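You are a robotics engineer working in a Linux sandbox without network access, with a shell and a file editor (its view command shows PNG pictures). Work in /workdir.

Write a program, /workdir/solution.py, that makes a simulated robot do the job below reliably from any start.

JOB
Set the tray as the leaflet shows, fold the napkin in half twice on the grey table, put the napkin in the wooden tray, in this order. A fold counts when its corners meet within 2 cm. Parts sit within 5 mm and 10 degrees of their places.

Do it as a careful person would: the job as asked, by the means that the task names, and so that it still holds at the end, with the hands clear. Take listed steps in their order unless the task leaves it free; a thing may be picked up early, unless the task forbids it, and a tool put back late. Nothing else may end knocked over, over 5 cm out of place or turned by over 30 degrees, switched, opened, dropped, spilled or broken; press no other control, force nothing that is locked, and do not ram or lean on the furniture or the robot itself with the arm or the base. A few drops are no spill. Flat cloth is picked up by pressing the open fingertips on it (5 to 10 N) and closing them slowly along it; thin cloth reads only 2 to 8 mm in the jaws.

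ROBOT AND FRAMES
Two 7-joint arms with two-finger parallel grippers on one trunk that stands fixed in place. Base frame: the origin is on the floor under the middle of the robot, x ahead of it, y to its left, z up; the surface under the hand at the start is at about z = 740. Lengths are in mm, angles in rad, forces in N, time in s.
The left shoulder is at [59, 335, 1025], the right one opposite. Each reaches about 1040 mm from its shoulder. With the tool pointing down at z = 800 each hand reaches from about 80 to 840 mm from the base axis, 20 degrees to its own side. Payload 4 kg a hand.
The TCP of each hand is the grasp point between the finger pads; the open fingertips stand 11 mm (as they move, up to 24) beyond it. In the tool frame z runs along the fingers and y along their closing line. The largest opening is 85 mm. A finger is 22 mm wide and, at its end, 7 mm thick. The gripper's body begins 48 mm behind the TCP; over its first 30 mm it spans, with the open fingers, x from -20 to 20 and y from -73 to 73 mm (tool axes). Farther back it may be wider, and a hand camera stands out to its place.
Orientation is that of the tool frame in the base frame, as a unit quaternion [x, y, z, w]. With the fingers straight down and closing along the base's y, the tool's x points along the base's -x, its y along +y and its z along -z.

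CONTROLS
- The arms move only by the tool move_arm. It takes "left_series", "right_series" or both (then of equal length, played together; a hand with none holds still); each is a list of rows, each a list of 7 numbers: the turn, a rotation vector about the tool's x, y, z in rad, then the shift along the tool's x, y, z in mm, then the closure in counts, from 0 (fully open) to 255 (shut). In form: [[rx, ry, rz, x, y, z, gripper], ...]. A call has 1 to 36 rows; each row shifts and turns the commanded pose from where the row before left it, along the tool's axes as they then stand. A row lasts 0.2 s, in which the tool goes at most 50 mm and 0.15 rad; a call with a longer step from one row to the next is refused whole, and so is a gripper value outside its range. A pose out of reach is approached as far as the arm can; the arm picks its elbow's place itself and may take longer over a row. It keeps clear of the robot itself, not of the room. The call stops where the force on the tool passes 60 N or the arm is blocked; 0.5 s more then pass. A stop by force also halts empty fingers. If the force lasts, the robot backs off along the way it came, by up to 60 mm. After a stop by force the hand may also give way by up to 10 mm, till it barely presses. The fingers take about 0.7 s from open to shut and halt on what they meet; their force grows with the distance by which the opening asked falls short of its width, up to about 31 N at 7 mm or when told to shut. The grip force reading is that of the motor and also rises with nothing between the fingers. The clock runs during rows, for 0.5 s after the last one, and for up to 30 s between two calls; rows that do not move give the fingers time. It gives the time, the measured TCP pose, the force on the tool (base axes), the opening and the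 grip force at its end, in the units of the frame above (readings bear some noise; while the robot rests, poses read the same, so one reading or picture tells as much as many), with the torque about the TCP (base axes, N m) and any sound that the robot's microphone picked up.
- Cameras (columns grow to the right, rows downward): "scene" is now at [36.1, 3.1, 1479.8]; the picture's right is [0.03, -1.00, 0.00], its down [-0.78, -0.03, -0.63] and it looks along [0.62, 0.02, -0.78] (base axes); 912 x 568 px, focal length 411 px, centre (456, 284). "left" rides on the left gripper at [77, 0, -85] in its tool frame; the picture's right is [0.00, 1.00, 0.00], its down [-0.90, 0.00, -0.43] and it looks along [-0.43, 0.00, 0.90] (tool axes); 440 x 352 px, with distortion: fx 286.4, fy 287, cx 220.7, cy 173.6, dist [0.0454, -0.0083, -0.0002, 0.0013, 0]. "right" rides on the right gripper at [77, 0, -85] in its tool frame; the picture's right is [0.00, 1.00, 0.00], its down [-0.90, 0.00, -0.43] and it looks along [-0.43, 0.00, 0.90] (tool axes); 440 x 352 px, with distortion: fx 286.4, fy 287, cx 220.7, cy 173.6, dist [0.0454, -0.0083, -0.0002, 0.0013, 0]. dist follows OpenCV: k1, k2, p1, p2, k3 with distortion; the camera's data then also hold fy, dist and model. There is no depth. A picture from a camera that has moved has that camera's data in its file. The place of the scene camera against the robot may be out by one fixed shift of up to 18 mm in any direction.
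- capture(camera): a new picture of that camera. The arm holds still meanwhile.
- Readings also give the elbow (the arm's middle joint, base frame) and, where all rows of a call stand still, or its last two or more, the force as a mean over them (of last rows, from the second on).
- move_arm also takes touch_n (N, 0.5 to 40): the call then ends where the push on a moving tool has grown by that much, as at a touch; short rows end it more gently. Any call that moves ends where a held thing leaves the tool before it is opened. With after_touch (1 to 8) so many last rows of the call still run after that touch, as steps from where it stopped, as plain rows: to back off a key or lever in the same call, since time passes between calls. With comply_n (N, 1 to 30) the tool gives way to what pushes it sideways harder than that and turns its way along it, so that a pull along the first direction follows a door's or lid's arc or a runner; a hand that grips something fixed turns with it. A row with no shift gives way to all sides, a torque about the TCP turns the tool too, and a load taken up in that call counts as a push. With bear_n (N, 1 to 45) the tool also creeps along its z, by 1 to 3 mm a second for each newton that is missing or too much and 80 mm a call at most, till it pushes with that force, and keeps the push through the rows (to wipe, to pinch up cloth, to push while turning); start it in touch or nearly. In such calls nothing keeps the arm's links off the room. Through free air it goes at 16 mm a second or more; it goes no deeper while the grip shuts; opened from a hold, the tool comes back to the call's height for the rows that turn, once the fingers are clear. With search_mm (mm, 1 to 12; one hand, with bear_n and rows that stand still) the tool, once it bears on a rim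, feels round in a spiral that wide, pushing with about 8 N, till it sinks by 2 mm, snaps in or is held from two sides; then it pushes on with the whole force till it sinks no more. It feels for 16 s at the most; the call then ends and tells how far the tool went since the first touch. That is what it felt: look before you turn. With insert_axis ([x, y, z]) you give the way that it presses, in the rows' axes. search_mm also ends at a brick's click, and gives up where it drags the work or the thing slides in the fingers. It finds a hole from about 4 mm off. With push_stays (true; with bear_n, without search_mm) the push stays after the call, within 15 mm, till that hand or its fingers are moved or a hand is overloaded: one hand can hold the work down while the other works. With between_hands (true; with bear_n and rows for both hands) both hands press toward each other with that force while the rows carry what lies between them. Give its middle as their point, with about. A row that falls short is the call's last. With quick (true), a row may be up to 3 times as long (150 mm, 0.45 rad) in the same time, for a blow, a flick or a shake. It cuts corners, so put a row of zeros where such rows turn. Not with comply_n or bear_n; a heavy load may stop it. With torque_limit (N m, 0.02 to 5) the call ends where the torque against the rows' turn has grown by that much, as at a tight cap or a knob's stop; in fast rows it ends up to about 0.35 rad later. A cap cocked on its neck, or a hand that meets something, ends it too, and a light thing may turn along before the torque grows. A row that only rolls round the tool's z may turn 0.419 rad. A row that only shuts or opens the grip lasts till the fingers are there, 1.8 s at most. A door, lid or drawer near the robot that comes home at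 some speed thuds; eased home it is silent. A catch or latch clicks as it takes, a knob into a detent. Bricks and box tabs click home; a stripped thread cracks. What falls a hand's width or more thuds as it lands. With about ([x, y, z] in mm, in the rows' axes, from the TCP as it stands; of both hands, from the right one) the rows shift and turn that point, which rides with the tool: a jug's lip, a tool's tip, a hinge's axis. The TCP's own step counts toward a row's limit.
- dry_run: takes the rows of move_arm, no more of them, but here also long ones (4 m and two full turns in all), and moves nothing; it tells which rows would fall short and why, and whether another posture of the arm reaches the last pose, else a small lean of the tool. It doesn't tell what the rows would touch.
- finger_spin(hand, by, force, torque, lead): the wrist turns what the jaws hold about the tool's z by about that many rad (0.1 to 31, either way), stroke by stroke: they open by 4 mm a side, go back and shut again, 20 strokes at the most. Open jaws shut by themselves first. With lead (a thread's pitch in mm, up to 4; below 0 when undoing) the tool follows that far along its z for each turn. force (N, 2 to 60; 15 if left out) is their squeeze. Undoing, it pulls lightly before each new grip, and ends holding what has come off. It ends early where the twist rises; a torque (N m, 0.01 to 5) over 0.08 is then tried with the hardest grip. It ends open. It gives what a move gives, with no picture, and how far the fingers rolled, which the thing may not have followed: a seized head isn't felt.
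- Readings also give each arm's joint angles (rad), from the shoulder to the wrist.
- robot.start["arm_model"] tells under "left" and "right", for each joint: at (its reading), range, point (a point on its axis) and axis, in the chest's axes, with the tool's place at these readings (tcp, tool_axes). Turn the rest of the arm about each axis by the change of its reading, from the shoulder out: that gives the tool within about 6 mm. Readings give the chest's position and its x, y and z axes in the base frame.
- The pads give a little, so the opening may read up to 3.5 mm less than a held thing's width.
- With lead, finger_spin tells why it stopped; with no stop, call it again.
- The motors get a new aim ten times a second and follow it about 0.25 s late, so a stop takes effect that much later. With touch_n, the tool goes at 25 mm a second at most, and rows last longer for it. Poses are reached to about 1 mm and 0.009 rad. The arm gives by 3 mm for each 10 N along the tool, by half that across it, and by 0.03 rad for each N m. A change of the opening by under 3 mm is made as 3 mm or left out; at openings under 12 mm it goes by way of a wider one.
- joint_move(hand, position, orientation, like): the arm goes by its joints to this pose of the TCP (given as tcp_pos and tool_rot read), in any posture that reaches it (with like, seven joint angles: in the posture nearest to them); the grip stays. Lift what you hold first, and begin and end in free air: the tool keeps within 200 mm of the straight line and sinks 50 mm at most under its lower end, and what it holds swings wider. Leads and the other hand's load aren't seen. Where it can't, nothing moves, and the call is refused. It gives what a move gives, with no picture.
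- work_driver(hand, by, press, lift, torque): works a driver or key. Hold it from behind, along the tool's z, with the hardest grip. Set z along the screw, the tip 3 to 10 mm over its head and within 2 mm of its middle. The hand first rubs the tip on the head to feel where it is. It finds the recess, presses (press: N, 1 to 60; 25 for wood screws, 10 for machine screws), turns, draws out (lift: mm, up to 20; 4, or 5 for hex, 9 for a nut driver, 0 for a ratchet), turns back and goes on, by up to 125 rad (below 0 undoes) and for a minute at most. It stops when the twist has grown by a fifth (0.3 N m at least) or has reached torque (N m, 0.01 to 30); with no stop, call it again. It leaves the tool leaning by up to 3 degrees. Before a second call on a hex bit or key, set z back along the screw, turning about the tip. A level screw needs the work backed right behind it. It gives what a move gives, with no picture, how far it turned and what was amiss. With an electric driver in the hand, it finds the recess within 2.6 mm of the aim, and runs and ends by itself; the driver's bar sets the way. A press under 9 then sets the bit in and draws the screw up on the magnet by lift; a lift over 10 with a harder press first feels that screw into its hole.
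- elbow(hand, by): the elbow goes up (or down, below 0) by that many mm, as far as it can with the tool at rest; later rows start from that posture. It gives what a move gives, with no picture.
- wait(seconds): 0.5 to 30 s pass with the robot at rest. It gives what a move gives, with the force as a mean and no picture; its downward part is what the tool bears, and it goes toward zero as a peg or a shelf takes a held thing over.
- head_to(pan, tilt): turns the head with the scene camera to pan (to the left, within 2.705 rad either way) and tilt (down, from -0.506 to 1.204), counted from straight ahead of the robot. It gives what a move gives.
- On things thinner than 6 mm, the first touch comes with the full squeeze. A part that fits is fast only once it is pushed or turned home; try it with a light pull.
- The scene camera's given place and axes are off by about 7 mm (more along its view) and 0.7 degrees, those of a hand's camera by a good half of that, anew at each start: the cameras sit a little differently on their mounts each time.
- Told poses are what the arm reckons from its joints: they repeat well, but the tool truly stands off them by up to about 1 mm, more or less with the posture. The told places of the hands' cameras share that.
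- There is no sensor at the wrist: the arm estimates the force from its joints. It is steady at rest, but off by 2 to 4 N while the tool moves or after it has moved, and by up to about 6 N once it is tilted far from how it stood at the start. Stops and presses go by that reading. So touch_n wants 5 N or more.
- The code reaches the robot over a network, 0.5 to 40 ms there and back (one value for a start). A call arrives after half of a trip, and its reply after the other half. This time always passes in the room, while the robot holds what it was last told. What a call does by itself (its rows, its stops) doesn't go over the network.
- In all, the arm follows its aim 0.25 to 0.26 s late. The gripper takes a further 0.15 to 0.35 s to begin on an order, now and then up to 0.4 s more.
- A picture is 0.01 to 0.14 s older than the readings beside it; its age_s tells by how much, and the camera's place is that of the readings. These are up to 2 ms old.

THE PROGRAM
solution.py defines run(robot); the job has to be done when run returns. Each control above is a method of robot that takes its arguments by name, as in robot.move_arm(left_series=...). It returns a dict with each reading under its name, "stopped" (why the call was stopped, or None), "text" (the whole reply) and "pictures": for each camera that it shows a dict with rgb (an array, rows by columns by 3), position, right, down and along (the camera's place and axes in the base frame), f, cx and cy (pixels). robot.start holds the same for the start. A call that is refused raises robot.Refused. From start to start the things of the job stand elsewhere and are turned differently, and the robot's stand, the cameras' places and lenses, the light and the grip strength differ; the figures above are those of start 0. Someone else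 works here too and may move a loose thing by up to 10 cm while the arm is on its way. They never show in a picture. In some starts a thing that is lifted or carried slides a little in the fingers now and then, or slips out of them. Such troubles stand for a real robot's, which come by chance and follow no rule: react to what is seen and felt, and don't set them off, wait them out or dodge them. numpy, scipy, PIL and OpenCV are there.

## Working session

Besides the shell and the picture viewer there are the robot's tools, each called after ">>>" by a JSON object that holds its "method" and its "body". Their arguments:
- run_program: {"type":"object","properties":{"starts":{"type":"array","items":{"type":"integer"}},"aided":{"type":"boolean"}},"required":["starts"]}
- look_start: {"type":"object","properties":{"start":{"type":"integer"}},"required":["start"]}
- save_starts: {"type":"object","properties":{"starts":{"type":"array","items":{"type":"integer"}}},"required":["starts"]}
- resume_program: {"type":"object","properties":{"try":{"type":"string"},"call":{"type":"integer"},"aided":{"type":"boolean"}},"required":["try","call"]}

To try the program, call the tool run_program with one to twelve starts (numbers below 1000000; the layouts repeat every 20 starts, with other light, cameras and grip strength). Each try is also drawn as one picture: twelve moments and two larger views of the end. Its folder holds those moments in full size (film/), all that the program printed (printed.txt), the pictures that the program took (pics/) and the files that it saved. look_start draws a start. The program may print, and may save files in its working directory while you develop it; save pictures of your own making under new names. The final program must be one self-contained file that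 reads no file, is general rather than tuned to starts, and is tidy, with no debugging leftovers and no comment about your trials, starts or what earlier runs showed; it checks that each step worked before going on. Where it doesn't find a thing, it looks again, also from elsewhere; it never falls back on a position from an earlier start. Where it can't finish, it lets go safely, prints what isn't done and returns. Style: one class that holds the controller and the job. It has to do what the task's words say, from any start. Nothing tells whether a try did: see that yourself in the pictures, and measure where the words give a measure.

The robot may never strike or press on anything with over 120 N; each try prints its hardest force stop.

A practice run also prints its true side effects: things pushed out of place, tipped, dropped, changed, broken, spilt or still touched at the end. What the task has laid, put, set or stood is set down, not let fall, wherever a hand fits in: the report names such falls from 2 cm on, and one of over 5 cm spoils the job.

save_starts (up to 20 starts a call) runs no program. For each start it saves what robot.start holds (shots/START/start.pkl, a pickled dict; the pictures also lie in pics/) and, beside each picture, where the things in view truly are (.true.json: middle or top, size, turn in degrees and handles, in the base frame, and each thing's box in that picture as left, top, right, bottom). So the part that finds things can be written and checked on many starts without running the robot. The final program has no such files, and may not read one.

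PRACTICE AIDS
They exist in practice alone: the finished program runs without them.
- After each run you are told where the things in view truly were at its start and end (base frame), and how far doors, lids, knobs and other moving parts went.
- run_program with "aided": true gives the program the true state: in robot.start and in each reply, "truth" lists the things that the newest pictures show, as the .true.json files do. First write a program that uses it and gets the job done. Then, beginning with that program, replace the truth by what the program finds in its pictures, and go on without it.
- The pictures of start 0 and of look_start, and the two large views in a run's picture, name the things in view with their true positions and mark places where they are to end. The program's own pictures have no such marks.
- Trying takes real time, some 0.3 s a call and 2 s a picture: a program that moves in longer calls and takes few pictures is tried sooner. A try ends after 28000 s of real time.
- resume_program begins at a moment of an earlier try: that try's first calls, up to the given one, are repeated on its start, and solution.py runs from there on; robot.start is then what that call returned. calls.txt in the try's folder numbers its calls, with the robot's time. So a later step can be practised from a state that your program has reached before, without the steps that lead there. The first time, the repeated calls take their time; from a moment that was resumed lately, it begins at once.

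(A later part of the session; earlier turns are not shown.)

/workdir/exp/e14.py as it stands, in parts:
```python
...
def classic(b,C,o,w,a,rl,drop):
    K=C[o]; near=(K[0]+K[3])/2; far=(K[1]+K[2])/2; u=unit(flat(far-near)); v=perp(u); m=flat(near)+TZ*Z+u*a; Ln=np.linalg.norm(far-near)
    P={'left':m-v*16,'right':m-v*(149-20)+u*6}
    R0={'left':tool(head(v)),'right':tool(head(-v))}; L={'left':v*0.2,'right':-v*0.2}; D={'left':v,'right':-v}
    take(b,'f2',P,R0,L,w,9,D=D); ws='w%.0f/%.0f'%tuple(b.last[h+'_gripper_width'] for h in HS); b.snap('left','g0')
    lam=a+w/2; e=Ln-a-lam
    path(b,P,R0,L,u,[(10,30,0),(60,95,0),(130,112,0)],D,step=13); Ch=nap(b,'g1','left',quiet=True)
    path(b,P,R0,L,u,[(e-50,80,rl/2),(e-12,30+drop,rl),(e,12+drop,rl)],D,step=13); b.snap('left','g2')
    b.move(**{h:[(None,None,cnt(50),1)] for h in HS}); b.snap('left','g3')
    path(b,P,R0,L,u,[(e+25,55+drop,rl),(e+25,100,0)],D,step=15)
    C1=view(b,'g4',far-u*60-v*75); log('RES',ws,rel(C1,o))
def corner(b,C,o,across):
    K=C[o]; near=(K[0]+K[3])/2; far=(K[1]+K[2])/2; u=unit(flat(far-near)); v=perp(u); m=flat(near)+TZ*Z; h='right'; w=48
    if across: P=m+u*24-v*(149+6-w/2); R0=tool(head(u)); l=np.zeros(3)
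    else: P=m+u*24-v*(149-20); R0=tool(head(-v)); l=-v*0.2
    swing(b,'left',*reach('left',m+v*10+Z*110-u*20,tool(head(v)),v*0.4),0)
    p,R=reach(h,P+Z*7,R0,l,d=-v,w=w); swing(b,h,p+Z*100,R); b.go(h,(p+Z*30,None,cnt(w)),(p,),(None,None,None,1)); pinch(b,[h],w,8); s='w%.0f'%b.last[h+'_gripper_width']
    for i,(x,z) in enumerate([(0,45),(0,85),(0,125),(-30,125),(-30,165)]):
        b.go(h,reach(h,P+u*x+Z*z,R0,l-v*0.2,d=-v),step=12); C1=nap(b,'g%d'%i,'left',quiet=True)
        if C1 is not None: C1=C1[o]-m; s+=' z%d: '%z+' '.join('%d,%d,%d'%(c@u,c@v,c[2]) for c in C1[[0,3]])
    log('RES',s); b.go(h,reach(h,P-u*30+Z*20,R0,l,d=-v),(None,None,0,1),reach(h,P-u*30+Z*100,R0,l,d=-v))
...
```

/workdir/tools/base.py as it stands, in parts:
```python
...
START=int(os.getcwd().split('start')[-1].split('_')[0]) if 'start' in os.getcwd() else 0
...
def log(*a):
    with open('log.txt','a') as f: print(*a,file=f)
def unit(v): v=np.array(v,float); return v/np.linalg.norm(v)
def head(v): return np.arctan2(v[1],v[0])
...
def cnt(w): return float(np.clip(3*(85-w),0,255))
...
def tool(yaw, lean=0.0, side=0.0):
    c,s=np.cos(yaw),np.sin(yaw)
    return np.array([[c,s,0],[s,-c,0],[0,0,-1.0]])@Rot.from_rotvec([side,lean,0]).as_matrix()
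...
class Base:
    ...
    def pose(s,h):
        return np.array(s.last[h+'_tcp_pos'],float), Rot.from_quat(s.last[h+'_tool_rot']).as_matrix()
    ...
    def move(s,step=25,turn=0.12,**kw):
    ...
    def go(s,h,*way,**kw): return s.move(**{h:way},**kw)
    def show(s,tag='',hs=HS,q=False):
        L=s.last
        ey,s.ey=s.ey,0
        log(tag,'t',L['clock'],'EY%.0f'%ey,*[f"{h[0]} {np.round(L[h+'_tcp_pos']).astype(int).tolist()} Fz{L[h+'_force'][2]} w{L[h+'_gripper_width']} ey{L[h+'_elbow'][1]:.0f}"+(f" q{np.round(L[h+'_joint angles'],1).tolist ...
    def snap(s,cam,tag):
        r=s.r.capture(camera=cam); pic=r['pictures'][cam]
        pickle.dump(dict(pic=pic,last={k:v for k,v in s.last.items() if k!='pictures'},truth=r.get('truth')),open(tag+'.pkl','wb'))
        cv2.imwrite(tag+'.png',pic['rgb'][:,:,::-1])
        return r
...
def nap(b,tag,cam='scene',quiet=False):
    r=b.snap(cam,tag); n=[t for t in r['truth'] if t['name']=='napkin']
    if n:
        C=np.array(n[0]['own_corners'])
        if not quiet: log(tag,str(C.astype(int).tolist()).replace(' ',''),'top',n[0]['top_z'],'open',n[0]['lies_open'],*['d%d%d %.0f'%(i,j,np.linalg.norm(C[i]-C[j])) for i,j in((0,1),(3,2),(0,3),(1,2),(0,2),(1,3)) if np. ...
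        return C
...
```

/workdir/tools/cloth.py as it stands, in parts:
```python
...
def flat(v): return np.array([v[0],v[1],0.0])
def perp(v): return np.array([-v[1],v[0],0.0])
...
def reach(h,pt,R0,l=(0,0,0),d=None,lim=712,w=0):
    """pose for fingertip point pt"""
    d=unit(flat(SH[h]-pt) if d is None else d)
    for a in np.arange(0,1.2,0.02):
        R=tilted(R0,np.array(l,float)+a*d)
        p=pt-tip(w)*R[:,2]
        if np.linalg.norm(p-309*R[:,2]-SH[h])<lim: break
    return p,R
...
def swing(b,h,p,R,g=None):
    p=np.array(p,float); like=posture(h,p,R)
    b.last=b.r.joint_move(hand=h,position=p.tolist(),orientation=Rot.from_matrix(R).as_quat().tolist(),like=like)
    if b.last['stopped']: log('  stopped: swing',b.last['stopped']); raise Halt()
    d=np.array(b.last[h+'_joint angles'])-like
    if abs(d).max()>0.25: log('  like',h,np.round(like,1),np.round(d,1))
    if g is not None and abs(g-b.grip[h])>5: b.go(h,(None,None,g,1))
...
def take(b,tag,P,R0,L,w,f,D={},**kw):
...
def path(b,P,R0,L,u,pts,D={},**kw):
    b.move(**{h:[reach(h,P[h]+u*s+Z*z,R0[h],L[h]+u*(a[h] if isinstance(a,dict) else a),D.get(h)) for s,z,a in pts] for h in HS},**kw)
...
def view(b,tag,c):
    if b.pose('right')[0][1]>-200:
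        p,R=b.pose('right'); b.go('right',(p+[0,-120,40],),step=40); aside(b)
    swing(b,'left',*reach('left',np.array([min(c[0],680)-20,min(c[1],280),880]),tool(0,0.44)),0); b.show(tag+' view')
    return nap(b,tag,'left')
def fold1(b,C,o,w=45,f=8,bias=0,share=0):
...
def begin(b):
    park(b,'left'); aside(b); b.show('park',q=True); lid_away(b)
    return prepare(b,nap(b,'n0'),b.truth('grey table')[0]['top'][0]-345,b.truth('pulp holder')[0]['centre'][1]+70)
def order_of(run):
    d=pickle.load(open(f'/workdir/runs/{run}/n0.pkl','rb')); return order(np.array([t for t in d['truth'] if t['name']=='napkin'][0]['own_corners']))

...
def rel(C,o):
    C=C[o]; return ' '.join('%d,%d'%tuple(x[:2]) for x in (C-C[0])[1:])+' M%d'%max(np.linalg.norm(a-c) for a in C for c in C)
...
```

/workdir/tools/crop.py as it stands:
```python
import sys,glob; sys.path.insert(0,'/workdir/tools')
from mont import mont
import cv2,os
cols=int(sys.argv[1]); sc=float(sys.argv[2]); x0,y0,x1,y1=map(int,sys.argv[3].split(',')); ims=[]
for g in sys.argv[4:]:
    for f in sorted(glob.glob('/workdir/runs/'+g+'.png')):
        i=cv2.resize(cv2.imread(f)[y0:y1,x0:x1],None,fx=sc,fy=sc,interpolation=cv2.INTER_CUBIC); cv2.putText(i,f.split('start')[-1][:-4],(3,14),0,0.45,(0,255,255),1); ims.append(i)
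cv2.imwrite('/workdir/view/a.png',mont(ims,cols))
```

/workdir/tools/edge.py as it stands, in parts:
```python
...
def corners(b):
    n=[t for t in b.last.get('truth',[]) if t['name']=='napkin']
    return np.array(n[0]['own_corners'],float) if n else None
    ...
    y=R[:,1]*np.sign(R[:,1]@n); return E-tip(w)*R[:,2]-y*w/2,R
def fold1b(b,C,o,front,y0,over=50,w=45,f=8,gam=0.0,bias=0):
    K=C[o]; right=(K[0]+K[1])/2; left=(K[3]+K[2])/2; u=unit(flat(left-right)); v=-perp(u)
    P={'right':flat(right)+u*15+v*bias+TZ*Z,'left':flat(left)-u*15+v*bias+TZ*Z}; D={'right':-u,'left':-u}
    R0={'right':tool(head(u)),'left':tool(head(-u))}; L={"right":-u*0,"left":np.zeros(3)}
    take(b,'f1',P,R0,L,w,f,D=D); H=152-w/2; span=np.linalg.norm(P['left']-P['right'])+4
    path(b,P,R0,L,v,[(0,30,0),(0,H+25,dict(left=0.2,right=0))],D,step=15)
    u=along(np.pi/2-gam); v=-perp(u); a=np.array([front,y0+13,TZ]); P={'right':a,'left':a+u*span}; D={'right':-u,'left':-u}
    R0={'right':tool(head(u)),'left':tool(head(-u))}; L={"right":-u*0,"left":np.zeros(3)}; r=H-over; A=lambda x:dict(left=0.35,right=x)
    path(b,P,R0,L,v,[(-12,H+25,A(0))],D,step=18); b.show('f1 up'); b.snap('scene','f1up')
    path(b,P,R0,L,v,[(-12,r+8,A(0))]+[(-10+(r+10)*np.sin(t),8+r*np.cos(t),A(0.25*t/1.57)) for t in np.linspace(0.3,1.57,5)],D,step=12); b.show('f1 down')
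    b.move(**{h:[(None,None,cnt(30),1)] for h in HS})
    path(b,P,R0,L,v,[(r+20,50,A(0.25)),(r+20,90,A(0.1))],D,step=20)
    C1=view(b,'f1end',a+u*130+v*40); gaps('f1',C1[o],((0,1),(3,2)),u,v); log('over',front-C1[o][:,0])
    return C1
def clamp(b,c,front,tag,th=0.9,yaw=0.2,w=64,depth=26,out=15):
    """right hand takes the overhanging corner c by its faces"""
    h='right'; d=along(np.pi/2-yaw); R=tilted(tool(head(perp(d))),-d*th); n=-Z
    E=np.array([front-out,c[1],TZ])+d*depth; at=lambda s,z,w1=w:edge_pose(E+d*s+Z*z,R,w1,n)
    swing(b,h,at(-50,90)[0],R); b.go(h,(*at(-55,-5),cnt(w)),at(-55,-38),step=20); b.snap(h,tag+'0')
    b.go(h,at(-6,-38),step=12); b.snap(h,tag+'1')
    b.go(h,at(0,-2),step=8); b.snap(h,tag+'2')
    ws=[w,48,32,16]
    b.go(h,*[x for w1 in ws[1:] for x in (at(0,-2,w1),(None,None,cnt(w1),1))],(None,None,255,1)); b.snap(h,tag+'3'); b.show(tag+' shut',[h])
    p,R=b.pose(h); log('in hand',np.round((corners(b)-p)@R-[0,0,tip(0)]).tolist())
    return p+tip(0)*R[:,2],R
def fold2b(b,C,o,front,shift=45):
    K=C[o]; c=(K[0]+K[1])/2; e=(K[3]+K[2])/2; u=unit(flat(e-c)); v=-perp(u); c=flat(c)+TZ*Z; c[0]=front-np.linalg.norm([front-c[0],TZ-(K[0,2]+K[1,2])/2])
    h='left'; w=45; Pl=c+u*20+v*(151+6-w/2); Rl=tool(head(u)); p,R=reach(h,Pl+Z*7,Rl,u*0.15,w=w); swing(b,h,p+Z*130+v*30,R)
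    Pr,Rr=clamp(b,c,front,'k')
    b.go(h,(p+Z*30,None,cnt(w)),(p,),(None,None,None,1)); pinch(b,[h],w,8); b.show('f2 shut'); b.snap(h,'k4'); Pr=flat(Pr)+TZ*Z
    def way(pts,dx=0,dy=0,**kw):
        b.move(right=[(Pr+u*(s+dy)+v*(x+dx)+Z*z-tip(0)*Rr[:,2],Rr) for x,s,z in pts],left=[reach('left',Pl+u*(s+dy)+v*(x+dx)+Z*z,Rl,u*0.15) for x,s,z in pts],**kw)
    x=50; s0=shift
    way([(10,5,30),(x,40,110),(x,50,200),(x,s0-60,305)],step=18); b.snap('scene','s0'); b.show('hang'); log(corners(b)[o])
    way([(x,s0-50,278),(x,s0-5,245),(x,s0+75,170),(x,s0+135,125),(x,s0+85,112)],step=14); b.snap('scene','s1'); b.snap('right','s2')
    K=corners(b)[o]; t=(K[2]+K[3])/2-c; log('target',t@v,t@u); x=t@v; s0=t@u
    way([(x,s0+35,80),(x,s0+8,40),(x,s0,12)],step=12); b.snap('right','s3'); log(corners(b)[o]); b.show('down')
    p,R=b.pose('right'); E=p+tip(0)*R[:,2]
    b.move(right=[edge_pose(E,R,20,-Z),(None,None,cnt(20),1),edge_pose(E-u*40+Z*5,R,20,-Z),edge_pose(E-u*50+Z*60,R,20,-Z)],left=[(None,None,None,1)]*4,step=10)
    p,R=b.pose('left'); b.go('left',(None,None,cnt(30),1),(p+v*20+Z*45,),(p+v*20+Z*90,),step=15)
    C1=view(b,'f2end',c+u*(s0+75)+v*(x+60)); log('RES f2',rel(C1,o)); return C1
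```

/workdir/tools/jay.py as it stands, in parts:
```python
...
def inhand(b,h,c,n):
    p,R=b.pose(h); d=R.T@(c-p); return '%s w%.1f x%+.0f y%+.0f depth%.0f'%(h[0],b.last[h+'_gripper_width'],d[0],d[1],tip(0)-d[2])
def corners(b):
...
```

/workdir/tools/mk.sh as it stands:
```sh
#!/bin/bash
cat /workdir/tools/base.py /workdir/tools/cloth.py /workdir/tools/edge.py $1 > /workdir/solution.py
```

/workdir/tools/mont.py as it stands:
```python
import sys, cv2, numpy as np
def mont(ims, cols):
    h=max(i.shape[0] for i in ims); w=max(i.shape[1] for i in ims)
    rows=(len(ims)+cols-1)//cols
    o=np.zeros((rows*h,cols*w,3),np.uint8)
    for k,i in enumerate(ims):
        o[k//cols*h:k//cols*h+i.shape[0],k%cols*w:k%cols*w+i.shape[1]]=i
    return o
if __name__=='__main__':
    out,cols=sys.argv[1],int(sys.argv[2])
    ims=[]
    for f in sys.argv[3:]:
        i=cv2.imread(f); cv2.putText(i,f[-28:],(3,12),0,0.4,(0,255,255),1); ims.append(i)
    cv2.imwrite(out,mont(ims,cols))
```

>>> {"method": "resume_program", "body": {"try": "013_start27", "call": 14, "aided": true}}

```text
start 27: the program ran to its end; ended at 156 s after 46 calls; force stops 0; side effects: none; picture: runs/027_start27/film.png
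truly, at the start (base frame, mm): breakfast tray middle [738.0, -137.0, 751.0], turned -88.0 degrees; egg cup middle [564.0, -81.0, 758.0], turned 61.0 degrees; boiled egg middle [480.0, 39.0, 772.0], turned 93.0 degrees; egg cup middle [471.0, -121.0, 758.0], turned 69.0 degrees; boiled egg middle [484.0, -35.0, 772.0], turned 93.0 degrees; egg spoon middle [493.0, -193.0, 748.0], turned -94.0 degrees; egg spoon middle [516.0, -247.0, 748.0], turned -89.0 degrees; salt pot middle [565.0, -369.0, 768.0], turned -133.0 degrees; pepper pot middle [497.0, -316.0, 768.0], turned 82.0 degrees; mustard pot middle [500.0, -376.0, 757.0], turned -2.0 degrees; mustard lid middle [459.0, 127.0, 754.0], turned -15.0 degrees; napkin middle [716.0, 256.0, 740.0], its own corners [[586.0, 436.0, 741.0], [538.0, 137.0, 741.0], [838.0, 84.0, 741.0], [885.0, 382.0, 741.0]], 100% lying open; grey table top [747.0, 34.0, 740.0], turned 90.0 degrees; wooden tray top [736.0, -57.0, 748.0], turned -88.0 degrees; pulp holder middle [482.0, 2.0, 749.0], turned 93.0 degrees
truly, at the end (base frame, mm): breakfast tray middle [738.0, -137.0, 751.0], turned -88.0 degrees; egg cup middle [564.0, -81.0, 758.0], turned 61.0 degrees; boiled egg middle [479.0, 25.0, 772.0], turned 91.0 degrees; egg cup middle [471.0, -121.0, 758.0], turned 69.0 degrees; boiled egg middle [483.0, -45.0, 772.0], turned 93.0 degrees; egg spoon middle [493.0, -193.0, 748.0], turned -94.0 degrees; egg spoon middle [516.0, -247.0, 748.0], turned -89.0 degrees; salt pot middle [565.0, -369.0, 768.0], turned -133.0 degrees; pepper pot middle [497.0, -316.0, 768.0], turned 82.0 degrees; mustard pot middle [500.0, -376.0, 757.0], turned -2.0 degrees; napkin middle [554.0, 231.0, 750.0], its own corners [[478.0, 165.0,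 741.0], [532.0, 168.0, 740.0], [558.0, 174.0, 741.0], [498.0, 159.0, 741.0]], 27% lying open; pulp holder middle [481.0, -8.0, 749.0], turned 93.0 degrees
```

```bash
cd /workdir; cat runs/027_start27/log.txt;  python3 tools/crop.py 4 0.9 0,0,440,352 '027*/f1end' '027*/k[1-4]' '027*/s[23]' '027*/f2end'
```

```text
s [[432,387,741],[448,87,741],[752,96,741],[736,399,741]] top 742.0 open 1.0
f1 shut [0.0, 0.0] t 62.2 EY368 l [587, 378, 765] Fz7.6 w2.8 ey367 r [600, 108, 765] Fz8.5 w3.6 ey-86
f1 up t 67.8 EY367 l [398, 388, 919] Fz-1.7 w2.4 ey365 r [389, 113, 921] Fz-1.2 w2.0 ey-125
f1 down t 72.6 EY375 l [490, 388, 771] Fz-0.2 w2.4 ey375 r [488, 113, 772] Fz0.7 w2.0 ey-91
f1end view t 91.2 EY376 l [412, 243, 902] Fz-2.5 w85.3 ey314 r [450, -250, 950] Fz-1.6 w30.0 ey-315
f1end [[384,402,693],[387,100,694],[392,95,695],[385,394,698]] top 754.0 open 0.41 d03 9 d12 7
f1 GAP 01(u+5 v-5)7 32(u+8 v-1)9
over [15. 10. 17. 18.]
k shut t 111.5 EY257 r [396, 108, 765] Fz1.6 w2.8 ey-130
in hand [[86.0, 96.0, 240.0], [-6.0, -1.0, 3.0], [-9.0, -0.0, 1.0], [68.0, 98.0, 236.0]]
f2 shut t 119.3 EY240 l [485, 121, 767] Fz6.9 w2.0 ey237 r [402, 107, 765] Fz-0.4 w2.8 ey-130
hang t 124.1 EY263 l [534, 109, 1065] Fz-2.2 w2.0 ey263 r [450, 93, 1059] Fz-0.9 w2.8 ey-282
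[[ 460.  113. 1042.]
 [ 463.  111. 1043.]
 [ 459.  118.  777.]
 [ 455.  127.  775.]]
target 129.6245994052088 55.3511437083876
[[539. 186. 752.]
 [542. 184. 754.]
 [495. 156. 741.]
 [474. 160. 741.]]
down t 133.4 EY315 l [617, 180, 777] Fz1.1 w2.0 ey269 r [528, 166, 769] Fz-0.3 w2.8 ey-156
  SHORT left [13.  3.  5.] []
  SHORT right [-14.   5.  -3.] []
f2end view t 152.9 EY295 l [512, 231, 902] Fz-4.2 w85.3 ey295 r [450, -250, 950] Fz-0.2 w19.6 ey-316
f2end [[478,165,741],[532,168,740],[558,174,741],[498,159,741]] top 775.0 open 0.27 d01 54 d32 62 d03 21 d12 27 d13 35
RES f2 26,6 -34,-9 -54,-3 M80
real 272
```

View /workdir/view/a.png

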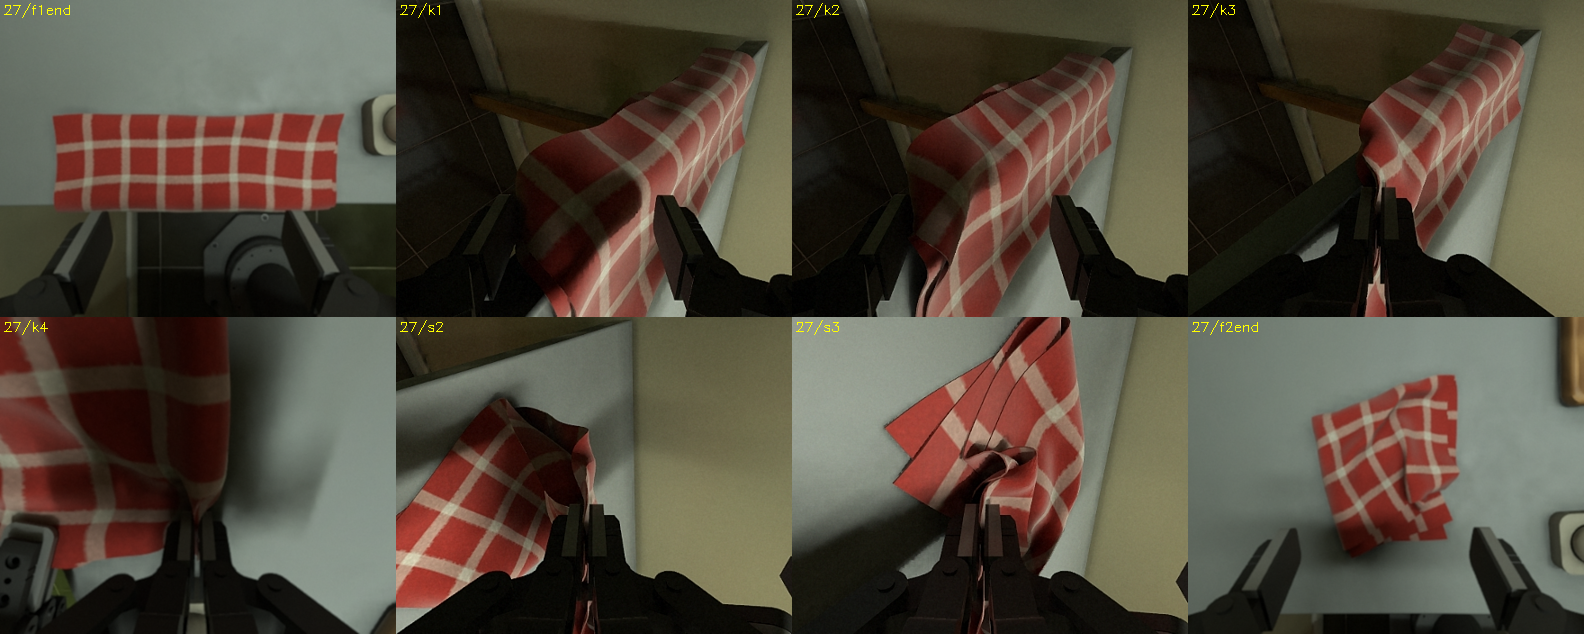

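```bash
cd /workdir; python3 - <<'E'
s=open('tools/edge.py').read()
s=s.replace("over=50,","over=30,").replace("E=np.array([front-out,c[1],TZ])+d*depth;","E=np.array([front-out,c[1]+depth,TZ]);").replace("out=15)","out=16)")
s=s.replace("def clamp(",'''def overhang(c,front):
    x=front-c[0]; z=max(TZ+1-c[2],0); return x if x<0 else np.hypot(x,z)*(1+0.08*min(z/30,1))
def shift(b,m,d,w=70,h='left'):
    p,R=reach(h,m+Z*14,tool(0),w=w); q,_=reach(h,m+d+Z*14,tool(0),w=w)
    swing(b,h,p+Z*100,R); b.go(h,(p,None,cnt(w)),(None,None,None,1),step=30); b.go(h,(None,None,None,5),bear_n=5); g=b.pose(h)[0]+d
    b.go(h,(g,),step=8,bear_n=5); b.go(h,(g+Z*100,))
def to_edge(b,C,o,front,ids,off,want=26):
    for i in range(3):
        K=C[o]; ov=np.mean([overhang(K[j],front) for j in ids]); log('overhang',round(ov),K[ids].tolist())
        if abs(ov-want)<4: break
        m=np.array([front-ov+85,K[ids,1].mean()+off,TZ]); shift(b,m,X*(ov-want)); C=view(b,'e%d'%i,m)
    return C
def clamp(''')
s=s.replace("c[0]=front-np.linalg.norm([front-c[0],TZ-(K[0,2]+K[1,2])/2])","c[0]=front-np.mean([overhang(k,front) for k in K[:2]]); e[0]=front-np.mean([overhang(k,front) for k in K[2:]]); u=unit(flat(e-c)); v=-perp(u)")
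open('tools/edge.py','w').write(s)
E
cat > exp/j.py <<'E'
def main(b):
    o=order_of('013_start27'); C=nap(b,'s','left'); C=fold1b(b,C,o,402,130); C=to_edge(b,C,o,402,[0,1],140); fold2b(b,C,o,402)
E
tools/mk.sh exp/j.py
```

```text
(no output)
```

>>> {"method": "resume_program", "body": {"try": "013_start27", "call": 14, "aided": true}}

```text
start 27: the program ran to its end; ended at 190 s after 70 calls; force stops 0; side effects: none; picture: runs/028_start27/film.png
truly, at the start (base frame, mm): breakfast tray middle [738.0, -137.0, 751.0], turned -88.0 degrees; egg cup middle [564.0, -81.0, 758.0], turned 61.0 degrees; boiled egg middle [480.0, 39.0, 772.0], turned 93.0 degrees; egg cup middle [471.0, -121.0, 758.0], turned 69.0 degrees; boiled egg middle [484.0, -35.0, 772.0], turned 93.0 degrees; egg spoon middle [493.0, -193.0, 748.0], turned -94.0 degrees; egg spoon middle [516.0, -247.0, 748.0], turned -89.0 degrees; salt pot middle [565.0, -369.0, 768.0], turned -133.0 degrees; pepper pot middle [497.0, -316.0, 768.0], turned 82.0 degrees; mustard pot middle [500.0, -376.0, 757.0], turned -2.0 degrees; mustard lid middle [459.0, 127.0, 754.0], turned -15.0 degrees; napkin middle [716.0, 256.0, 740.0], its own corners [[586.0, 436.0, 741.0], [538.0, 137.0, 741.0], [838.0, 84.0, 741.0], [885.0, 382.0, 741.0]], 100% lying open; grey table top [747.0, 34.0, 740.0], turned 90.0 degrees; wooden tray top [736.0, -57.0, 748.0], turned -88.0 degrees; pulp holder middle [482.0, 2.0, 749.0], turned 93.0 degrees
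truly, at the end (base frame, mm): breakfast tray middle [738.0, -137.0, 751.0], turned -88.0 degrees; egg cup middle [564.0, -81.0, 758.0], turned 61.0 degrees; boiled egg middle [480.0, 39.0, 772.0], turned 93.0 degrees; egg cup middle [471.0, -121.0, 758.0], turned 69.0 degrees; boiled egg middle [484.0, -35.0, 772.0], turned 93.0 degrees; egg spoon middle [493.0, -193.0, 748.0], turned -94.0 degrees; egg spoon middle [516.0, -247.0, 748.0], turned -89.0 degrees; salt pot middle [565.0, -369.0, 768.0], turned -133.0 degrees; pepper pot middle [497.0, -316.0, 768.0], turned 82.0 degrees; mustard pot middle [500.0, -376.0, 757.0], turned -2.0 degrees; napkin middle [530.0, 251.0, 746.0], its own corners [[458.0, 179.0, 741.0], [479.0, 171.0, 741.0], [507.0, 172.0, 741.0], [480.0, 175.0, 741.0]], 29% lying open; pulp holder middle [482.0, 2.0, 749.0], turned 93.0 degrees
```

```bash
cd /workdir; cat runs/028_start27/log.txt;  python3 tools/crop.py 4 0.9 0,0,440,352 '028*/f1end' '028*/k[1-4]' '028*/s[23]' '028*/f2end'
```

```text
s [[432,387,741],[448,87,741],[752,96,741],[736,399,741]] top 742.0 open 1.0
f1 shut [0.0, 0.0] t 62.0 EY369 l [586, 377, 765] Fz7.7 w3.2 ey369 r [600, 109, 765] Fz8.0 w2.8 ey-87
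f1 up t 67.8 EY378 l [398, 419, 918] Fz-1.6 w2.4 ey378 r [391, 144, 919] Fz-0.9 w2.0 ey-106
f1 down t 72.3 EY390 l [510, 418, 771] Fz0.8 w2.4 ey390 r [508, 142, 772] Fz1.5 w2.0 ey-72
f1end view t 90.4 EY390 l [412, 273, 902] Fz-1.6 w85.3 ey321 r [450, -250, 950] Fz-1.4 w30.0 ey-315
f1end [[384,433,741],[389,136,740],[423,130,741],[390,425,740]] top 759.0 open 0.51 d03 10 d12 35
f1 GAP 01(u+6 v-34)35 32(u+8 v-6)10
over [ 13. -21.  12.  18.]
overhang -4 [[389.0, 136.0, 740.0], [423.0, 130.0, 741.0]]
e0 view t 102.2 EY315 l [461, 273, 902] Fz-2.2 w84.8 ey315 r [450, -250, 950] Fz-1.4 w30.0 ey-316
e0 [[378,433,706],[378,131,713],[396,127,714],[381,425,709]] top 754.0 open 0.45 d03 9 d12 18
overhang 35 [[378.0, 131.0, 713.0], [396.0, 127.0, 714.0]]
e1 view t 113.7 EY317 l [422, 269, 902] Fz-3.0 w84.8 ey317 r [450, -250, 950] Fz-0.5 w30.0 ey-316
e1 [[378,432,712],[374,131,720],[391,128,718],[381,423,714]] top 754.0 open 0.47 d03 10 d12 17
overhang 32 [[374.0, 131.0, 720.0], [391.0, 128.0, 718.0]]
e2 view t 125.1 EY317 l [425, 269, 902] Fz-3.3 w85.3 ey317 r [450, -250, 950] Fz-0.6 w30.0 ey-316
e2 [[377,432,712],[374,131,720],[391,128,718],[381,423,714]] top 754.0 open 0.47 d03 10 d12 17
k shut t 142.5 EY272 r [383, 142, 760] Fz2.1 w2.4 ey-107
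in hand [[63.0, 137.0, 228.0], [17.0, -1.0, -28.0], [-16.0, -1.0, -17.0], [58.0, 134.0, 220.0]]
f2 shut t 154.1 EY263 l [502, 154, 766] Fz8.9 w4.1 ey260 r [383, 141, 760] Fz2.1 w2.4 ey-107
hang t 158.8 EY277 l [552, 144, 1065] Fz-3.0 w2.0 ey277 r [434, 129, 1059] Fz-0.5 w2.4 ey-274
[[ 416.  131. 1061.]
 [ 450.  131. 1054.]
 [ 465.  145.  774.]
 [ 448.  164.  771.]]
target 100.07822017710629 44.6789752140138
[[465. 190. 769.]
 [498. 191. 762.]
 [479. 176. 741.]
 [457. 179. 741.]]
down t 167.9 EY331 l [602, 204, 776] Fz0.8 w2.0 ey285 r [482, 189, 767] Fz0.2 w2.4 ey-130
f2end view t 186.8 EY309 l [497, 253, 902] Fz-2.3 w85.3 ey309 r [450, -250, 950] Fz-0.5 w20.4 ey-314
f2end [[458,179,741],[479,171,741],[507,172,741],[480,175,741]] top 765.0 open 0.29 d01 22 d32 27 d03 22 d12 28 d02 49 d13 4
RES f2 28,1 1,4 -21,8 M49
real 313
```

View /workdir/view/a.png

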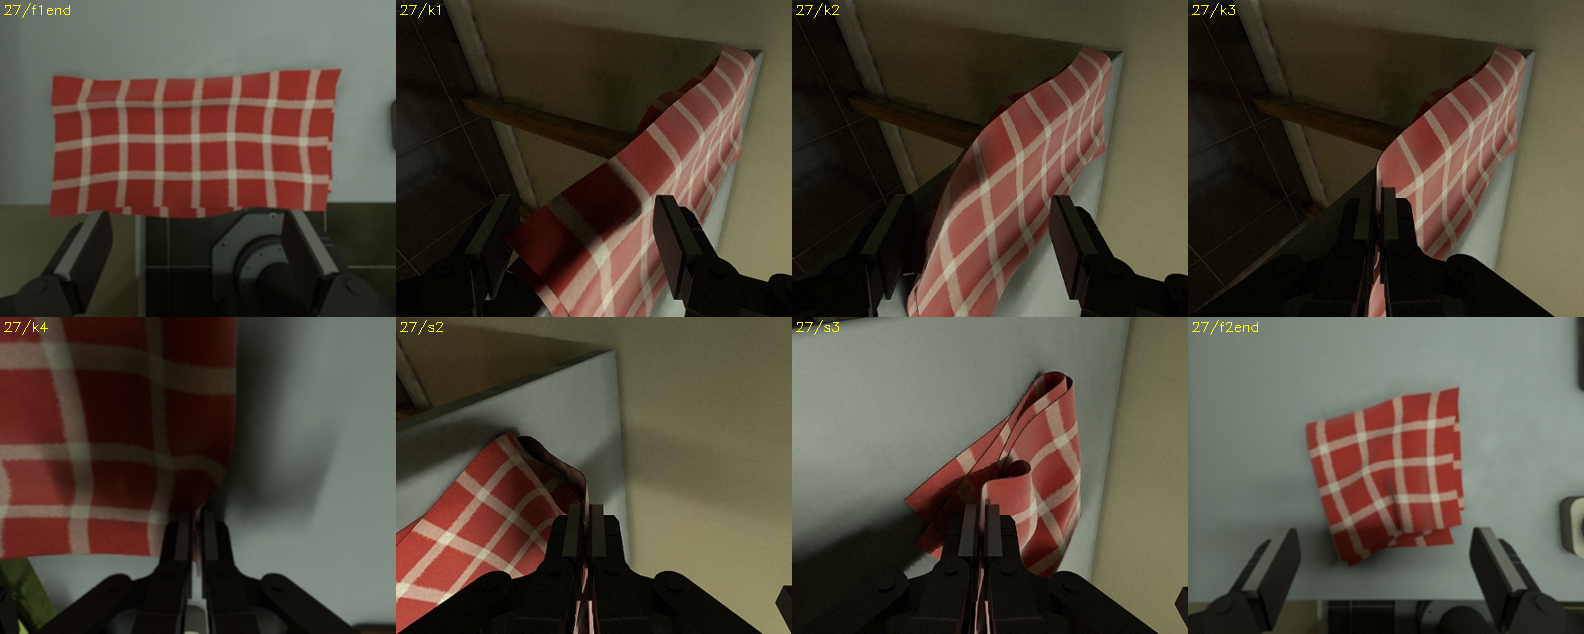

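```bash
cd /workdir; cat > exp/e15.py <<'E'
S=[0,1,3,4,7,8,11,12,13,14,17,19]
def slay(b,C,o,w,a,mode,hz):
    K=C[o]; near=(K[0]+K[3])/2; far=(K[1]+K[2])/2; u=unit(flat(far-near)); v=perp(u); c=flat(near)+TZ*Z; m=c+u*a
    P={'left':m-v*15,'right':m-v*(149-22)+u*3}
    R0={'left':tool(head(v)),'right':tool(head(-v))}; L={'left':v*0.2,'right':-v*0.2}; D={'left':v,'right':-v}
    take(b,'f2',P,R0,L,w,9,D=D); ws='w%.0f/%.0f'%tuple(b.last[h+'_gripper_width'] for h in HS); b.snap('left','g0')
    lam=a+w/2; H=303-lam; P={'left':P['left']-u*a+v*2,'right':P['right']-u*a-v*2}; s0=40
    path(b,P,R0,L,u,[(a+10,30,0),(70,110,0),(70,200,0),(s0-15,H+20,0)],step=18); b.snap('scene','s0'); K=corners(b)[o]
    ws+=' hang '+' '.join('%d,%d,%d'%(k@u,k@v,k[2]) for k in K-flat(b.pose('left')[0])-Z*TZ)
    path(b,P,R0,L,u,[(s0-15,H,0),(s0+25,H-35,0),(s0+110,H-105,0),(s0+165,H-152,0),(s0+120,H-165,0)],step=14); b.snap('left','g1')
    K=corners(b)[o]; t=(K[1]+K[2])/2-c; ws+=' target %d,%d'%(t@u-s0,t@v); P={h:P[h]+flat(t) for h in HS}
    ln=-0.5 if mode=='lean' else 0; e=lam+0.35*(hz-5)
    path(b,P,R0,L,u,[(e+28,62,ln/2),(e+6,max(hz+10,30),ln),(e,hz,ln)],step=12); b.snap('left','g2'); b.show('down')
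    al=lambda *x,**kw:b.move(**{h:x for h in HS},**kw)
    if mode=='lean':
        al((None,None,cnt(22),1)); b.snap('left','g3'); path(b,P,R0,L,u,[(e-45,hz+8,ln),(e-55,hz+70,ln/2)],step=10)
    elif mode=='drop':
        al((None,None,cnt(80),1)); b.snap('left','g3'); path(b,P,R0,L,u,[(e,hz+70,0)],step=15)
    else:
        p={h:b.pose(h)[0] for h in HS}; al((None,None,None,4),bear_n=3); p={h:b.pose(h)[0] for h in HS}; xs=np.linspace(6,w,6)
        b.move(**{h:[y for x in xs for y in ((p[h]-u*x/2,None,cnt(x),2),)] for h in HS},bear_n=3); b.snap('left','g3')
        b.move(**{h:[(b.pose(h)[0]+Z*70,)] for h in HS})
    C1=view(b,'g4',c+t+u*70-v*75); log('RES',ws,'->',rel(C1,o),'z',(C1[o][:,2]-TZ).astype(int).tolist())
def main(b):
    b.loose=True
    k=S.index(START%20); V=[(44,19,'lean',25),(44,19,'drop',30),(44,19,'lean',12),(64,29,'lean',35),(64,29,'drop',45),(64,29,'lean',20),(50,36,'press',8),(50,36,'press',8),(50,36,'drop',40),(50,36,'lean',25),(44,19,'lean',35),(64,29,'drop',25)][k]; log('PAR',V)
    C,o=begin(b); C=fold1(b,C,o); slay(b,C,o,*V)
E
tools/mk.sh exp/e15.py
```

```text
(no output)
```

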